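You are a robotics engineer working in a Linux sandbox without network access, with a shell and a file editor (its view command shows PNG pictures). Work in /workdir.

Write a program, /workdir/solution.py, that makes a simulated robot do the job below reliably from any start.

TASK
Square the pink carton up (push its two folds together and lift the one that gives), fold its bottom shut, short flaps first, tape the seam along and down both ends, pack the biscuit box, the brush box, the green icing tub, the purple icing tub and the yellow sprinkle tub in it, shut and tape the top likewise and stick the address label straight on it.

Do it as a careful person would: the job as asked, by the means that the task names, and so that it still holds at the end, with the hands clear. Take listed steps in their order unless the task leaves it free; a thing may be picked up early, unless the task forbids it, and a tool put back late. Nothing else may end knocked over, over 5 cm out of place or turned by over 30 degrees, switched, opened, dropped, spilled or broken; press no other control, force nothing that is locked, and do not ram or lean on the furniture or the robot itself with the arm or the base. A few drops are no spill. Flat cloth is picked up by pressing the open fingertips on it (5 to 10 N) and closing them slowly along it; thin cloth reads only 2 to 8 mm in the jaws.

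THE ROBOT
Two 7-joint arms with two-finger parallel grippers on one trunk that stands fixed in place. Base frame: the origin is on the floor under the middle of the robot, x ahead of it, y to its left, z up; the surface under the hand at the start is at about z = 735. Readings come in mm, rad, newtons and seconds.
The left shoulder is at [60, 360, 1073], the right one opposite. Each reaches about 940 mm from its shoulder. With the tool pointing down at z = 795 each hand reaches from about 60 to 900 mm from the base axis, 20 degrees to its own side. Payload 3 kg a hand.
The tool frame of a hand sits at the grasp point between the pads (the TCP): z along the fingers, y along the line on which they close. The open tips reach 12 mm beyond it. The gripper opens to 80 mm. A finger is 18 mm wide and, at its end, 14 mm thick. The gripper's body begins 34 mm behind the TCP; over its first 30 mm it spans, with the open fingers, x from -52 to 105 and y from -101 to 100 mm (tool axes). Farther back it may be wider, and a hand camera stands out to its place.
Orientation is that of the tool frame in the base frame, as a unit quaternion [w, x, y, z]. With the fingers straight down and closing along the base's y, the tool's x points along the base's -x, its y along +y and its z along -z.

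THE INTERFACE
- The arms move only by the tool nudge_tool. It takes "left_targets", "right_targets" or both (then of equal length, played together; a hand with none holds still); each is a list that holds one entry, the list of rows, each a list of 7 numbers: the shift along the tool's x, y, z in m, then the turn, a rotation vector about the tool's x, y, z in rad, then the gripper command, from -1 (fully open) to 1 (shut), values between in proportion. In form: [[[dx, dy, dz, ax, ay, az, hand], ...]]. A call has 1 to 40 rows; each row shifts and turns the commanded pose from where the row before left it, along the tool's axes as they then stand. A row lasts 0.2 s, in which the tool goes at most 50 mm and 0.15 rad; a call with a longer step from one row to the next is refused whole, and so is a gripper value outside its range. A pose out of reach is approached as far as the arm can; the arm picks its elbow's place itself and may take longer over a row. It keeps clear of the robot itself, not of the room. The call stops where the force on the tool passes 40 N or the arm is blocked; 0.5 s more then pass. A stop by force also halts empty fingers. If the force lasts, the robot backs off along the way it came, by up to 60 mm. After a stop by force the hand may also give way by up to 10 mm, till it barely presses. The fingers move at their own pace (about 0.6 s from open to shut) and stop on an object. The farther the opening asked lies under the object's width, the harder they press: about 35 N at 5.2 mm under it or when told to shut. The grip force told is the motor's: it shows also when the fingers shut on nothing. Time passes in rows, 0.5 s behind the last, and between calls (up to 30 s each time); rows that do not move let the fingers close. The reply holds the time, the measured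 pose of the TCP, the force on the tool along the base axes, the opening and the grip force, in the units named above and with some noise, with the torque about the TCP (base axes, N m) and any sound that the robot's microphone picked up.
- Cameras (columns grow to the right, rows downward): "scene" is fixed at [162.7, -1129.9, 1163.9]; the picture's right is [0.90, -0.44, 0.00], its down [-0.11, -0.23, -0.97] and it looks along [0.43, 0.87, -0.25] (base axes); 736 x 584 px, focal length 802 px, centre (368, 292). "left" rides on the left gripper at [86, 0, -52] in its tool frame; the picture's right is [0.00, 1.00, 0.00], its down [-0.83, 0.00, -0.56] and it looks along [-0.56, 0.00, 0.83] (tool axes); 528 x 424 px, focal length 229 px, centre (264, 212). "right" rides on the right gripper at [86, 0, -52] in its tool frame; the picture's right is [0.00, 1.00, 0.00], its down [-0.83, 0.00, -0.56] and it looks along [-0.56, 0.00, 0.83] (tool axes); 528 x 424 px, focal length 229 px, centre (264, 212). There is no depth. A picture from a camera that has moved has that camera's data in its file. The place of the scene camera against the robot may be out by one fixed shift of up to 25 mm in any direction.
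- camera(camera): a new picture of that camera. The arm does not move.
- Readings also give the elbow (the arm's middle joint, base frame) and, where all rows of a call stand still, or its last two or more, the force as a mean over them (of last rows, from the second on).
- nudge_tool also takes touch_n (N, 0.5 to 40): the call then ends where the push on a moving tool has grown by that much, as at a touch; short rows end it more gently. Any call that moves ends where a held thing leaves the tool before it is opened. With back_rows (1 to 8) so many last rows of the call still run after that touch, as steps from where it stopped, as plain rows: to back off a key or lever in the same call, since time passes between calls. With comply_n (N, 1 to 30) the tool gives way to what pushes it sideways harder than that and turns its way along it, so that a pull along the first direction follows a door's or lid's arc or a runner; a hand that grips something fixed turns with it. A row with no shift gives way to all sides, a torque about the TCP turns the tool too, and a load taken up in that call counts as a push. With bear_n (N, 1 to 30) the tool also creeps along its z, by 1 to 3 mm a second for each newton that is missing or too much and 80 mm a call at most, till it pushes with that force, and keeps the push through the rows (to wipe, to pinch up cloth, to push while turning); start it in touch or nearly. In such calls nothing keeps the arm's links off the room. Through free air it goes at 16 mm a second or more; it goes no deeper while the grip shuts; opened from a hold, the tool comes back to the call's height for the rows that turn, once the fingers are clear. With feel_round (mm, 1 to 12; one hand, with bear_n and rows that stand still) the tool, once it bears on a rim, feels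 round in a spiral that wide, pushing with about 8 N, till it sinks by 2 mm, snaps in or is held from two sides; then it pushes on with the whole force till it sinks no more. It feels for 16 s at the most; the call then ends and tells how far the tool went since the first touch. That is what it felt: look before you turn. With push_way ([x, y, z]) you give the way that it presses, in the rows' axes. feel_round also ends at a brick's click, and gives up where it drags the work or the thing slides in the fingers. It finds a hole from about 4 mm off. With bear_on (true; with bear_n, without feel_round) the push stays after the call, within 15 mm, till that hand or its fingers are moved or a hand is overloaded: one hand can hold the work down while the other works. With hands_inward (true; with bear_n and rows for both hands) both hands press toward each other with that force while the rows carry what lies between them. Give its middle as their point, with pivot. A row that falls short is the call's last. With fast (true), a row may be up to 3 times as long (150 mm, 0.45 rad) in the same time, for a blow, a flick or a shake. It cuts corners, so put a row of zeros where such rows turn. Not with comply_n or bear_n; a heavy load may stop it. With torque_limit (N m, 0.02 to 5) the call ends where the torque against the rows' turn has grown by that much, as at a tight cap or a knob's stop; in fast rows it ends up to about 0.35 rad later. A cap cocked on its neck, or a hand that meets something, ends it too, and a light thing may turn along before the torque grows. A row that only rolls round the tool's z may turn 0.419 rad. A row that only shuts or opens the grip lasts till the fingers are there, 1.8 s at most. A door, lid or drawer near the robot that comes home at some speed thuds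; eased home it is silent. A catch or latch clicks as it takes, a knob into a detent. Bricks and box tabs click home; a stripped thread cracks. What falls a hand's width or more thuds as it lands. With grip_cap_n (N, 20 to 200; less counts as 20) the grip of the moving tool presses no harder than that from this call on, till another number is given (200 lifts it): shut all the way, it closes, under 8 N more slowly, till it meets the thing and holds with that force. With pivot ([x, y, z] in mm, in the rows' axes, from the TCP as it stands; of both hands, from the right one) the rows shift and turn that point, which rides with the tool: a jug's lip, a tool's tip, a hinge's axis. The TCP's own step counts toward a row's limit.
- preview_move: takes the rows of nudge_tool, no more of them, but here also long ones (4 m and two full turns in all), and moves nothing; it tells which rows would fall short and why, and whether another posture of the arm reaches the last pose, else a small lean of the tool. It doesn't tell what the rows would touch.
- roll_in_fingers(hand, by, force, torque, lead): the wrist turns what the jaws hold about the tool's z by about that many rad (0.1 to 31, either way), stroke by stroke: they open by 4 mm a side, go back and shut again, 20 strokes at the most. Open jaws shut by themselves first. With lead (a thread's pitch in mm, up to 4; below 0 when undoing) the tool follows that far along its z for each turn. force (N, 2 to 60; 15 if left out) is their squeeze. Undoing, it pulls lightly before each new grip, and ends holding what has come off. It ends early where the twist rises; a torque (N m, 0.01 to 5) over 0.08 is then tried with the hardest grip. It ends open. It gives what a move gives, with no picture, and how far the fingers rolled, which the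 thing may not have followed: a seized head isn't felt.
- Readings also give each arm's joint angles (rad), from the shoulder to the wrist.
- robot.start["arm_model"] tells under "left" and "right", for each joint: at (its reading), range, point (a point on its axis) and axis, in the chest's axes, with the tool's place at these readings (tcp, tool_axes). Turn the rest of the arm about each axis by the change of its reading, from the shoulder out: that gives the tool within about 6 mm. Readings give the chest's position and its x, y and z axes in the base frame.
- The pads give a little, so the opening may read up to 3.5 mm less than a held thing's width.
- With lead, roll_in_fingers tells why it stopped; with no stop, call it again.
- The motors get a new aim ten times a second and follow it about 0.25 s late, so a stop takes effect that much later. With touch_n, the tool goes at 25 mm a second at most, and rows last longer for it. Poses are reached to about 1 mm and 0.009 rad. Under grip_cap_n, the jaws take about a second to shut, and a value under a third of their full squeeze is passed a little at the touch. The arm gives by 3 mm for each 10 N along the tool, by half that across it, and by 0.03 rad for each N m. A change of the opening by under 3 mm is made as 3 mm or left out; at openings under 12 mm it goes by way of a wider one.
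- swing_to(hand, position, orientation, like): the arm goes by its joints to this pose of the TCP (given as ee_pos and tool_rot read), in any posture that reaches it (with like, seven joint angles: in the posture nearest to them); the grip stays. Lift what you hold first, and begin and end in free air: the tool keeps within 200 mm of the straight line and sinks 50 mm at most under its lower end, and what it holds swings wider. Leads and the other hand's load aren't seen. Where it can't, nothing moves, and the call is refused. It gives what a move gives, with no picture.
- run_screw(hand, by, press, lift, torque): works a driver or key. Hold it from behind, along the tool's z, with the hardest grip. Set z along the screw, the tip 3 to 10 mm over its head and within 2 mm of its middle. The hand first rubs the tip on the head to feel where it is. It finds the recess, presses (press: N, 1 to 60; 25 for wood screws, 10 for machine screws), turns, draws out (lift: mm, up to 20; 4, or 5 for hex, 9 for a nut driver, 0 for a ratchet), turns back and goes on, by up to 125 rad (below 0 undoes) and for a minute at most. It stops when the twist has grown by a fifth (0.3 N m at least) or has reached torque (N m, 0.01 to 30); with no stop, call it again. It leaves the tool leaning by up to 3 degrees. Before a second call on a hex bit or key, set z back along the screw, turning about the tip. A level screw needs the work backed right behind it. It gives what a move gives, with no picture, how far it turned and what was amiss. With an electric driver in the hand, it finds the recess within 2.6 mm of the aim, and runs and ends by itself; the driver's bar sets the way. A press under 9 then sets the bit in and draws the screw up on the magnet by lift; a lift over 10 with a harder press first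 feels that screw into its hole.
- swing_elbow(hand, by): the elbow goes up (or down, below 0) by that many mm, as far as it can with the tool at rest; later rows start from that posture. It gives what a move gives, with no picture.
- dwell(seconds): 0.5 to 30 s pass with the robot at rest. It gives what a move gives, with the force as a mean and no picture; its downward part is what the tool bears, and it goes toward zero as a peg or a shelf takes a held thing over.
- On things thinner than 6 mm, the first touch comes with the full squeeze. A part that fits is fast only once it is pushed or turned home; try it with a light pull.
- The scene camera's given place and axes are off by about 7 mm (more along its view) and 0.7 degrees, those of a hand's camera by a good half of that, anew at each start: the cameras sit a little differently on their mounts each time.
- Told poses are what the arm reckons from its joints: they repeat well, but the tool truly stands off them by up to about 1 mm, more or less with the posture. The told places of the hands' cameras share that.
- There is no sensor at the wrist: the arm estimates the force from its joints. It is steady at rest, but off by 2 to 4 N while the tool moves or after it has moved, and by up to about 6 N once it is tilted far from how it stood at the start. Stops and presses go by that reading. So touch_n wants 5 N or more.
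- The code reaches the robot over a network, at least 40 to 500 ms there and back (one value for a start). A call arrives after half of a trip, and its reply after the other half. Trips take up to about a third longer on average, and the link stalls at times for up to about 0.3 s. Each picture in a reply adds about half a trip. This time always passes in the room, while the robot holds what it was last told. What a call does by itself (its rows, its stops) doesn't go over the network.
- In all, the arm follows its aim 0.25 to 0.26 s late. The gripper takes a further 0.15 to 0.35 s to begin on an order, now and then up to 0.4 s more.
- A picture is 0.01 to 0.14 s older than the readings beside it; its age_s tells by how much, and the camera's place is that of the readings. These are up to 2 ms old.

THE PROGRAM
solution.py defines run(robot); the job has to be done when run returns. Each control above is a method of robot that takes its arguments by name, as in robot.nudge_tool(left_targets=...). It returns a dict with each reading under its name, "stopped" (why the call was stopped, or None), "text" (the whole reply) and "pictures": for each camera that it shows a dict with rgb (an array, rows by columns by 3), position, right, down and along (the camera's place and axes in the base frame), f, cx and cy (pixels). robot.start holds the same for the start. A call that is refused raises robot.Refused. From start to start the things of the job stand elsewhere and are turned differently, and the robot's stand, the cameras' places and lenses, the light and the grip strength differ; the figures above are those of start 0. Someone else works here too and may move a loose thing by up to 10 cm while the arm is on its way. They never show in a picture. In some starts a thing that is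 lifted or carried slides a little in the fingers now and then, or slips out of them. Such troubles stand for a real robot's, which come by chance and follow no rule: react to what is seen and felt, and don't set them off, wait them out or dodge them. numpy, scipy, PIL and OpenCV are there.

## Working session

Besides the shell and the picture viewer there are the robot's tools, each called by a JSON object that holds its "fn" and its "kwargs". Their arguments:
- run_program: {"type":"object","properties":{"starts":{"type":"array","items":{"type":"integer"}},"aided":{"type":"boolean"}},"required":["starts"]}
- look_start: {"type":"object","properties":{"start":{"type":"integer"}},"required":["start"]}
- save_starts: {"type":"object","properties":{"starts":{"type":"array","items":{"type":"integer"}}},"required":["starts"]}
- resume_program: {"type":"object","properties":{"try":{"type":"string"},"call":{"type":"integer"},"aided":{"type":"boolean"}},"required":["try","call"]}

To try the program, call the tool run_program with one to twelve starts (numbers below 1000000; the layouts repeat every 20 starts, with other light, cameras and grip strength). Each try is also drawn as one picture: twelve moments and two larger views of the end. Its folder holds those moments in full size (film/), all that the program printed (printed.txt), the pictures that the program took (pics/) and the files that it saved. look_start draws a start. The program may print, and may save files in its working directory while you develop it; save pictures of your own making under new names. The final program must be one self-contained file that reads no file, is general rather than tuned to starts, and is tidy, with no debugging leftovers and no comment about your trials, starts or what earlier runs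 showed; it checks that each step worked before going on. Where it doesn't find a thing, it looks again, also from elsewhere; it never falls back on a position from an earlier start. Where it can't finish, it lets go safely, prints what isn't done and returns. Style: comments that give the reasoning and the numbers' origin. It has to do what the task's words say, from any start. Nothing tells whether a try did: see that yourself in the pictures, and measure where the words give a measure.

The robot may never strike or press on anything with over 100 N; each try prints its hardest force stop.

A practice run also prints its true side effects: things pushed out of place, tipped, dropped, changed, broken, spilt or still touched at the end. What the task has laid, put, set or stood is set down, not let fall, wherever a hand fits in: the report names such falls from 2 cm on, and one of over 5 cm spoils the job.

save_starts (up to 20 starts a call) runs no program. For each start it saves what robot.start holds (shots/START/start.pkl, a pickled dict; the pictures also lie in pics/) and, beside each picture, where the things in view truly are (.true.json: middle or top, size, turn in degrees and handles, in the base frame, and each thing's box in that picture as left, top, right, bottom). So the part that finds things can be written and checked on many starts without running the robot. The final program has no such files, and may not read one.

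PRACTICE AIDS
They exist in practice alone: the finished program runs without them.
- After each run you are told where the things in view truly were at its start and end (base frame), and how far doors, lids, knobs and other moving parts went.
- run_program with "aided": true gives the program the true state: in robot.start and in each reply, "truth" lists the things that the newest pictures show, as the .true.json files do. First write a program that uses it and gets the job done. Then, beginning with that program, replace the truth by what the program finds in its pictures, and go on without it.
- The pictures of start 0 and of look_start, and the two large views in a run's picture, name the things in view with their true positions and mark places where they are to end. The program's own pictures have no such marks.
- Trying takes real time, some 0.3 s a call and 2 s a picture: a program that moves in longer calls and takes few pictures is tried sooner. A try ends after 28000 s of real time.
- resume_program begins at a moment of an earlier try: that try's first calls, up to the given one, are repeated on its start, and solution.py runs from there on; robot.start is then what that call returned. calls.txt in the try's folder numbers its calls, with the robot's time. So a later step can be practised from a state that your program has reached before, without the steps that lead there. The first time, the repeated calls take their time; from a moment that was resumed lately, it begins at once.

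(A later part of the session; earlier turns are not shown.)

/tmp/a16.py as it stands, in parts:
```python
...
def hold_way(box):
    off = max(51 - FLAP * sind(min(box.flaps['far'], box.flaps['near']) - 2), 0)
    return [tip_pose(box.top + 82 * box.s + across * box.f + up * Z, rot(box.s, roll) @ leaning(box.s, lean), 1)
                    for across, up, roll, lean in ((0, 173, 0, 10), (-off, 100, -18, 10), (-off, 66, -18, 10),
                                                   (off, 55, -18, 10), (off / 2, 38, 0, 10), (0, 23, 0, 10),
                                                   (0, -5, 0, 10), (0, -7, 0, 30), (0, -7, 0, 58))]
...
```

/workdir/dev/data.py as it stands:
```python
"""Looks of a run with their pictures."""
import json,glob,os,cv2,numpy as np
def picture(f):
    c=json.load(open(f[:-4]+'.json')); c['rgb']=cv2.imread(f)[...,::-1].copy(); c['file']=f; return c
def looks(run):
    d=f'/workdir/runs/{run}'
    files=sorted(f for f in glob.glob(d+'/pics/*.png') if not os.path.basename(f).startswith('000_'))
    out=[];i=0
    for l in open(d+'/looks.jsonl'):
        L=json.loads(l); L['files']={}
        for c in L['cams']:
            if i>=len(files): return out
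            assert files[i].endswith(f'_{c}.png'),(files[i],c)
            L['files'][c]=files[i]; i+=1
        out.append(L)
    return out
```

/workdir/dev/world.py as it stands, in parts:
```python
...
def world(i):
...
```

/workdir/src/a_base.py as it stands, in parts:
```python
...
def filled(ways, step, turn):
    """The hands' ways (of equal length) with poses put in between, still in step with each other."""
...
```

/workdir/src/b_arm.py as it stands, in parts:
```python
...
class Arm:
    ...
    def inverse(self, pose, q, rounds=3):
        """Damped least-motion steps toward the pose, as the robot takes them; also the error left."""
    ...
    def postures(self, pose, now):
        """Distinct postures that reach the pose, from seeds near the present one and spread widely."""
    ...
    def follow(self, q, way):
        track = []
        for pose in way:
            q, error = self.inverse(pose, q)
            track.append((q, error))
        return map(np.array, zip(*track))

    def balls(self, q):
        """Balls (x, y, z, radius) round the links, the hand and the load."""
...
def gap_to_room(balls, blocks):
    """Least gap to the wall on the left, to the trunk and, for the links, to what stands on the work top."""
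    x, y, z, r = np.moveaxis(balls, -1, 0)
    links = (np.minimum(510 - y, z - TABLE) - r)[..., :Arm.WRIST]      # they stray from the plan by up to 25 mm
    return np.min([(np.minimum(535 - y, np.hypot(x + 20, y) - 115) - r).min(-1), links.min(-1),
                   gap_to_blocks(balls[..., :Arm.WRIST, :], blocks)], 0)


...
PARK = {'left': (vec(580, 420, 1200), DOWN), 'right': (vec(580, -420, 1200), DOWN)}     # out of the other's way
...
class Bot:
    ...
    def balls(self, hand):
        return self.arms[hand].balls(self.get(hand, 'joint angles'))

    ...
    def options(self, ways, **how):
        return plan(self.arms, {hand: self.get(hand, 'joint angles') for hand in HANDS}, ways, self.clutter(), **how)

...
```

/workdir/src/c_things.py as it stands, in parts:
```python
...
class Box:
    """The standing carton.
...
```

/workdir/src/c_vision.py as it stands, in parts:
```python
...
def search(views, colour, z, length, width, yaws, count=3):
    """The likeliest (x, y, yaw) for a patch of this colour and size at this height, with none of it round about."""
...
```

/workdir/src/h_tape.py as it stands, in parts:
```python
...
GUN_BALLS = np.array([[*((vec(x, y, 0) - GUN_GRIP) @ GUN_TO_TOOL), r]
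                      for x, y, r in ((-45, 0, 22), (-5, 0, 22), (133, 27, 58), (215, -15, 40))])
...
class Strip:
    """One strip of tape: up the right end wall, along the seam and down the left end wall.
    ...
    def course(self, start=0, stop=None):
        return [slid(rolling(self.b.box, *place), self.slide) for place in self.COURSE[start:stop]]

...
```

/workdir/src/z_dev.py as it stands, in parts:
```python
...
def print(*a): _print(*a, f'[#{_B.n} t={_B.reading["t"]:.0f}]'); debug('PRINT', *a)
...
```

```bash
cd /workdir; cat > /tmp/a17.py <<'EOF'
exec(open('/tmp/a16.py').read().split('for run in')[0])
for run,n in (('084_start144',475),('084_start144',528),('084_start147',437),('084_start147',485),('084_start166',477),('078_start133',454),('084_start153',469)):
    i=int(run.split('start')[1]); log=open(f'/workdir/runs/{run}/log.txt').read()
    m=re.search(r'#%d carton \[([^\]]*)\]'%n,log); nums=np.array(m[1].split(),float); LL=looks(run); k=[j for j,L in enumerate(LL) if L['n']==n][0]; L=LL[k]
    b=world(i%20); box=Box(*nums[:3],True,nums[3],nums[4:]); q=np.array(L['reading']['left_joint angles']); arm=b.arms['left']
    print(run,n,'actual',q,'before',LL[k-1]['n'],np.array(LL[k-1]['reading']['left_joint angles']),np.array(LL[k-1]['reading']['left_ee_pos']))
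    for st,tu in ((40,.15),(10,.05)):
        track,_=arm.follow(q[None],filled({'left':hold_way(box)},st,tu)['left']); print('   end',track[-1,0])
    b.reading.update(L['reading']); b.reading['left_joint angles']=LL[k-1]['reading']['left_joint angles']; b.box=box; S=Strip(b); b.arms['right'].load=GUN_BALLS
    o=b.options({'left': hold_way(box)+hold_way(box)[-1:]*6,'right':S.course(0,1)*9+S.course(1,7)},stay=('right',))
    for s,p in o[:4]: print('   plan',round(s,2),p['left'])
EOF
python3 /tmp/a17.py
```

```text
084_start144 475 actual [ 0.36  0.02  0.27  2.19  0.19  0.84 -1.08] before 456 [ 0.06 -0.42  0.07  2.33  0.03  1.23  0.12] [ 479.8  300.2 1139.8]
   end [-0.79  1.11  1.21  2.43  0.37  0.05 -1.91]
   end [-0.79  1.12  1.21  2.43  0.33  0.05 -1.88]
   plan 0.24 [ 1.01  0.02 -0.39  2.19  0.2   0.84 -1.09]
   plan 0.24 [ 0.8   0.02 -0.17  2.19  0.2   0.84 -1.09]
   plan 0.24 [ 1.2   0.02 -0.58  2.19  0.21  0.85 -1.1 ]
   plan 0.24 [ 1.36  0.03 -0.74  2.19  0.22  0.85 -1.1 ]
084_start144 528 actual [ 0.76  0.03 -0.14  2.17  0.2   0.85 -1.11] before 510 [ 0.04 -0.42  0.09  2.33  0.04  1.24  0.11] [ 480.1  299.6 1139.7]
   end [-0.21  0.52  0.68  2.27  1.45  0.64 -2.58]
   end [-0.16  0.5   0.63  2.27  1.47  0.67 -2.59]
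   plan 0.24 [ 0.78  0.04 -0.16  2.17  0.2   0.86 -1.13]
   plan 0.24 [ 1.    0.04 -0.38  2.16  0.21  0.86 -1.14]
   plan 0.24 [ 1.21  0.04 -0.59  2.16  0.23  0.86 -1.15]
   plan 0.24 [ 1.36  0.05 -0.75  2.16  0.24  0.86 -1.16]
084_start147 437 actual [ 0.61  0.    0.04  2.21  0.19  0.83 -1.04] before 418 [ 0.07 -0.42  0.07  2.33  0.03  1.23  0.12] [ 479.6  299.9 1140.2]
   end [-0.71  0.95  1.22  2.37  1.05  0.13 -2.43]
   end [-0.71  0.97  1.23  2.38  1.03  0.12 -2.41]
   plan 0.23 [ 1.02 -0.   -0.38  2.21  0.19  0.83 -1.06]
   plan 0.23 [ 0.81 -0.   -0.17  2.21  0.19  0.83 -1.06]
   plan 0.23 [ 1.2  -0.   -0.57  2.21  0.19  0.83 -1.06]
   plan 0.23 [ 1.36  0.   -0.72  2.21  0.19  0.83 -1.06]
084_start147 485 actual [ 0.36  0.01  0.27  2.2   0.19  0.84 -1.07] before 466 [ 0.06 -0.42  0.07  2.32  0.03  1.24  0.12] [ 480.1  299.9 1139.9]
   end [-0.79  1.1   1.22  2.44  0.42  0.05 -1.95]
   end [-0.8   1.11  1.21  2.44  0.38  0.04 -1.92]
   plan 0.23 [ 0.79  0.01 -0.17  2.2   0.19  0.84 -1.08]
   plan 0.23 [ 1.01  0.01 -0.38  2.2   0.2   0.84 -1.08]
   plan 0.23 [ 1.21  0.01 -0.58  2.2   0.2   0.84 -1.09]
   plan 0.23 [ 1.36  0.01 -0.73  2.2   0.2   0.84 -1.09]
084_start166 477 actual [ 0.74 -0.02  0.01  2.25  0.17  0.81 -0.94] before 461 [ 0.07 -0.42  0.06  2.33  0.03  1.24  0.12] [ 479.7  300.3 1139.9]
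   end [-0.71  1.18  1.3   2.47  0.76 -0.14 -2.22]
   end [-0.71  1.18  1.29  2.49  0.65 -0.15 -2.12]
   plan 0.07 [ 1.15 -0.03 -0.4   2.25  0.16  0.81 -0.93]
   plan 0.07 [ 1.02 -0.03 -0.28  2.25  0.17  0.81 -0.94]
   plan 0.07 [ 1.27 -0.03 -0.53  2.25  0.16  0.81 -0.93]
   plan 0.07 [ 1.45 -0.03 -0.7   2.25  0.15  0.81 -0.92]
078_start133 454 actual [ 0.74 -0.   -0.05  2.22  0.18  0.82 -0.99] before 440 [ 0.07 -0.42  0.07  2.32  0.03  1.24  0.12] [ 480.1  300.1 1140.1]
   end [-0.6   0.87  1.18  2.33  1.29  0.19 -2.58]
   end [-0.6   0.87  1.18  2.33  1.29  0.2  -2.58]
   plan 0.16 [ 1.02  0.01 -0.33  2.2   0.19  0.83 -1.03]
   plan 0.16 [ 1.18  0.01 -0.49  2.2   0.19  0.83 -1.03]
   plan 0.16 [ 1.48  0.01 -0.79  2.2   0.2   0.83 -1.03]
   plan 0.16 [ 0.81  0.01 -0.13  2.2   0.19  0.83 -1.02]
084_start153 469 actual [ 0.81  0.   -0.12  2.21  0.19  0.82 -1.04] before 453 [ 0.07 -0.42  0.07  2.33  0.02  1.24  0.12] [ 479.8  300.5 1139.6]
   end [-0.4   0.63  0.96  2.32  1.49  0.44 -2.65]
   end [-0.35  0.59  0.9   2.31  1.52  0.48 -2.65]
   plan 0.15 [ 1.03  0.01 -0.34  2.21  0.19  0.83 -1.04]
   plan 0.15 [ 0.83  0.01 -0.14  2.21  0.19  0.83 -1.04]
   plan 0.15 [ 1.18  0.01 -0.5   2.21  0.19  0.83 -1.04]
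   plan 0.15 [ 1.48  0.01 -0.79  2.21  0.2   0.83 -1.05]
```

```bash
cd /workdir; cat > /tmp/a18.py <<'EOF'
exec(open('/tmp/a16.py').read().split('for run in')[0])
b=world(4); arm=b.arms['left']; now=arm.inverse(PARK['left'],arm.zero[None],30)[0][0]; print(now)
for x,y,up in ((497,-55,True),(448,-93,True)):
    box=Box(x,y,90,up,0,[92,92,30,35]); way=filled({'left':hold_way(box)},40,.15)['left']
    Q=arm.postures(way[0],now); Q=Q[(np.abs(Q[:,4])<1.2)&(np.abs(Q[:,1])<.7)]; Q=Q[np.argsort(Q[:,0])]
    track,err=arm.follow(Q,way); B=arm.balls(track)
    room=np.minimum(track-arm.limits[:,0],arm.limits[:,1]-track).min((0,2))
    for k,q in enumerate(Q): print(q,'end',track[-1,k],'room %.2f'%room[k],'gap %.0f'%gap_to_room(B[:,k],[]).min(),'elbow',B[0,k,1,:3].round(),B[-1,k,1,:3].round())
    print()
print(arm.limits.T)
EOF
python3 /tmp/a18.py
```

```text
[-0.03 -0.12 -0.08  1.88 -0.01  1.39 -0.11]
[-1.06 -0.21  1.65  2.18  0.45  0.9  -1.25] end [-2.23 -0.43  2.67  2.31  1.8   1.04 -2.58] room 0.19 gap 54 elbow [  96.  258. 1381.] [ 212.  225. 1329.]
[-1.04 -0.4   1.58  2.16  0.67  0.99 -1.39] end [-2.02 -0.49  2.45  2.32  1.85  1.14 -2.56] room 0.41 gap 8 elbow [  68.  211. 1363.] [ 196.  197. 1321.]
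[-0.86  0.56  1.59  2.17 -0.54  0.93 -0.55] end [-0.89  1.34  1.1   2.37 -0.9   0.1  -0.91] room 0.39 gap -119 elbow [ 231.  432. 1341.] [ 316.  559. 1108.]
[-0.81  0.13  1.46  2.2   0.02  0.83 -0.94] end [-0.86  1.28  1.1   2.4  -0.7   0.06 -1.06] room 0.44 gap -111 elbow [ 153.  339. 1385.] [ 319.  551. 1126.]
[-0.45  0.03  1.08  2.19  0.15  0.83 -1.03] end [-0.86  1.27  1.1   2.41 -0.64  0.05 -1.1 ] room 0.46 gap -109 elbow [ 136.  316. 1387.] [ 320.  549. 1131.]
[-0.27  0.03  0.9   2.19  0.16  0.84 -1.04] end [-0.85  1.24  1.11  2.42 -0.52  0.04 -1.2 ] room 0.48 gap -105 elbow [ 134.  314. 1388.] [ 321.  545. 1139.]
[-0.09  0.02  0.73  2.19  0.17  0.84 -1.05] end [-0.84  1.22  1.13  2.44 -0.36  0.02 -1.33] room 0.51 gap -100 elbow [ 133.  312. 1388.] [ 321.  540. 1149.]
[ 0.08  0.02  0.55  2.19  0.18  0.84 -1.05] end [-0.83  1.19  1.15  2.45 -0.14  0.01 -1.49] room 0.54 gap -94 elbow [ 132.  311. 1388.] [ 322.  534. 1160.]
[ 0.27  0.02  0.36  2.19  0.18  0.84 -1.06] end [-0.81  1.15  1.19  2.45  0.15  0.01 -1.73] room 0.56 gap -85 elbow [ 132.  310. 1388.] [ 323.  525. 1175.]
[ 0.44  0.02  0.19  2.19  0.19  0.84 -1.06] end [-0.78  1.09  1.23  2.42  0.53  0.04 -2.03] room 0.55 gap -71 elbow [ 131.  309. 1388.] [ 323.  511. 1194.]
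[ 0.56  0.02  0.07  2.19  0.19  0.84 -1.06] end [-0.73  1.    1.23  2.37  0.91  0.11 -2.32] room 0.55 gap -48 elbow [ 131.  309. 1388.] [ 321.  488. 1221.]
[ 0.69  0.02 -0.06  2.19  0.19  0.84 -1.06] end [-0.55  0.73  1.05  2.31  1.35  0.35 -2.58] room 0.55 gap 12 elbow [ 131.  308. 1388.] [ 303.  424. 1282.]
[ 0.85  0.02 -0.22  2.19  0.2   0.84 -1.07] end [-0.2   0.49  0.68  2.3   1.56  0.62 -2.63] room 0.54 gap 65 elbow [ 130.  308. 1388.] [ 272.  350. 1321.]
[ 1.04  0.02 -0.42  2.19  0.2   0.84 -1.07] end [ 0.11  0.42  0.36  2.3   1.64  0.76 -2.63] room 0.54 gap 86 elbow [ 129.  307. 1388.] [ 254.  310. 1331.]
[ 1.2   0.02 -0.57  2.19  0.2   0.84 -1.07] end [ 0.29  0.4   0.17  2.3   1.68  0.82 -2.62] room 0.54 gap 86 elbow [ 129.  306. 1388.] [ 244.  290. 1333.]
[ 1.36  0.02 -0.73  2.19  0.21  0.84 -1.08] end [ 0.45  0.39  0.    2.3   1.71  0.88 -2.61] room 0.54 gap 86 elbow [ 128.  305. 1388.] [ 236.  274. 1334.]
[ 1.49  0.03 -0.87  2.19  0.22  0.84 -1.08] end [ 0.57  0.39 -0.12  2.31  1.73  0.92 -2.61] room 0.55 gap 86 elbow [ 127.  304. 1388.] [ 231.  262. 1334.]
[ 1.72  0.04 -1.1   2.19  0.23  0.84 -1.09] end [ 0.72  0.4  -0.27  2.31  1.76  0.97 -2.6 ] room 0.55 gap 82 elbow [ 125.  300. 1387.] [ 223.  247. 1332.]
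[ 2.1   0.37 -1.55  2.16  0.64  0.98 -1.37] end [ 1.09  0.48 -0.66  2.32  1.84  1.12 -2.56] room 0.61 gap 17 elbow [  72.  218. 1367.] [ 199.  202. 1322.]
[ 2.28 -0.55 -1.55  2.17 -0.53  0.93 -0.56] end [ 2.26 -1.34 -2.05  2.38 -0.88  0.1  -0.92] room 0.13 gap -119 elbow [ 229.  430. 1343.] [ 317.  559. 1109.]

[-0.97  0.17  1.73  2.25 -0.05  0.8  -0.78] end [-2.28 -0.36  2.86  2.38  1.9   0.91 -2.64] room 0.00 gap 56 elbow [ 149.  346. 1387.] [ 198.  234. 1341.]
[-0.85 -0.49  1.49  2.2   0.76  1.01 -1.34] end [-1.77 -0.48  2.34  2.4   1.99  1.11 -2.56] room 0.52 gap -51 elbow [  27.  199. 1355.] [ 156.  177. 1326.]
[-0.83  0.51  1.65  2.23 -0.5   0.89 -0.46] end [-0.7   1.19  1.    2.43 -0.97 -0.13 -0.72] room 0.45 gap -68 elbow [ 220.  413. 1353.] [ 341.  508. 1148.]
[-0.52 -0.08  1.25  2.24  0.28  0.82 -1.01] end [-2.28 -0.36  2.86  2.38  1.9   0.91 -2.64] room 0.00 gap 70 elbow [ 100.  293. 1390.] [ 198.  234. 1341.]
[-0.26 -0.04  1.    2.24  0.23  0.82 -0.98] end [-0.7   1.19  1.01  2.45 -0.89 -0.14 -0.79] room 0.44 gap -67 elbow [ 107.  301. 1391.] [ 341.  507. 1151.]
[-0.03 -0.03  0.77  2.25  0.21  0.81 -0.97] end [-0.71  1.17  1.04  2.49 -0.65 -0.15 -1.  ] room 0.43 gap -66 elbow [ 110.  304. 1391.] [ 340.  506. 1157.]
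[ 0.13 -0.03  0.61  2.25  0.2   0.81 -0.96] end [-0.71  1.17  1.08  2.51 -0.45 -0.15 -1.17] room 0.42 gap -65 elbow [ 112.  306. 1391.] [ 339.  505. 1160.]
[ 0.32 -0.03  0.42  2.25  0.19  0.81 -0.95] end [-0.72  1.17  1.13  2.53 -0.18 -0.16 -1.41] room 0.42 gap -64 elbow [ 113.  307. 1391.] [ 338.  504. 1164.]
[ 0.49 -0.02  0.25  2.25  0.19  0.81 -0.95] end [-0.72  1.17  1.19  2.53  0.12 -0.16 -1.66] room 0.42 gap -63 elbow [ 114.  308. 1391.] [ 338.  503. 1167.]
[ 0.62 -0.02  0.12  2.25  0.18  0.81 -0.95] end [-0.72  1.18  1.25  2.52  0.4  -0.15 -1.9 ] room 0.42 gap -60 elbow [ 114.  309. 1391.] [ 339.  500. 1169.]
[ 0.87 -0.02 -0.13  2.25  0.17  0.81 -0.94] end [-0.61  0.97  1.26  2.34  1.49  0.06 -2.79] room 0.53 gap -14 elbow [ 116.  310. 1391.] [ 331.  452. 1231.]
[ 1.11 -0.03 -0.36  2.25  0.17  0.81 -0.93] end [-0.02  0.43  0.62  2.36  1.78  0.62 -2.72] room 0.52 gap 79 elbow [ 117.  312. 1391.] [ 253.  316. 1333.]
[ 1.27 -0.03 -0.53  2.25  0.16  0.81 -0.93] end [ 0.23  0.37  0.37  2.36  1.82  0.72 -2.7 ] room 0.52 gap 78 elbow [ 118.  313. 1391.] [ 235.  289. 1339.]
[ 1.45 -0.03 -0.7   2.25  0.15  0.81 -0.92] end [ 0.42  0.35  0.17  2.37  1.84  0.78 -2.68] room 0.52 gap 77 elbow [ 119.  314. 1391.] [ 224.  272. 1341.]
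[ 1.6  -0.04 -0.85  2.25  0.14  0.8  -0.92] end [ 0.55  0.35  0.04  2.37  1.86  0.82 -2.67] room 0.51 gap 76 elbow [ 121.  316. 1391.] [ 216.  261. 1342.]
[ 2.28  0.58 -1.66  2.19  0.85  1.07 -1.39] end [ 1.46  0.53 -0.89  2.4   2.01  1.16 -2.54] room 0.48 gap -76 elbow [  14.  180. 1341.] [ 146.  164. 1320.]
[ 2.3  -0.45 -1.49  2.23 -0.44  0.86 -0.51] end [ 2.44 -1.19 -2.15  2.43 -0.99 -0.13 -0.71] room 0.00 gap -68 elbow [ 209.  404. 1360.] [ 341.  508. 1148.]

[[-2.86 -1.73 -2.86  0.1  -2.86 -0.58 -3.65]
 [ 2.86  1.73  2.86  3.04  2.86  3.12  2.08]]
```

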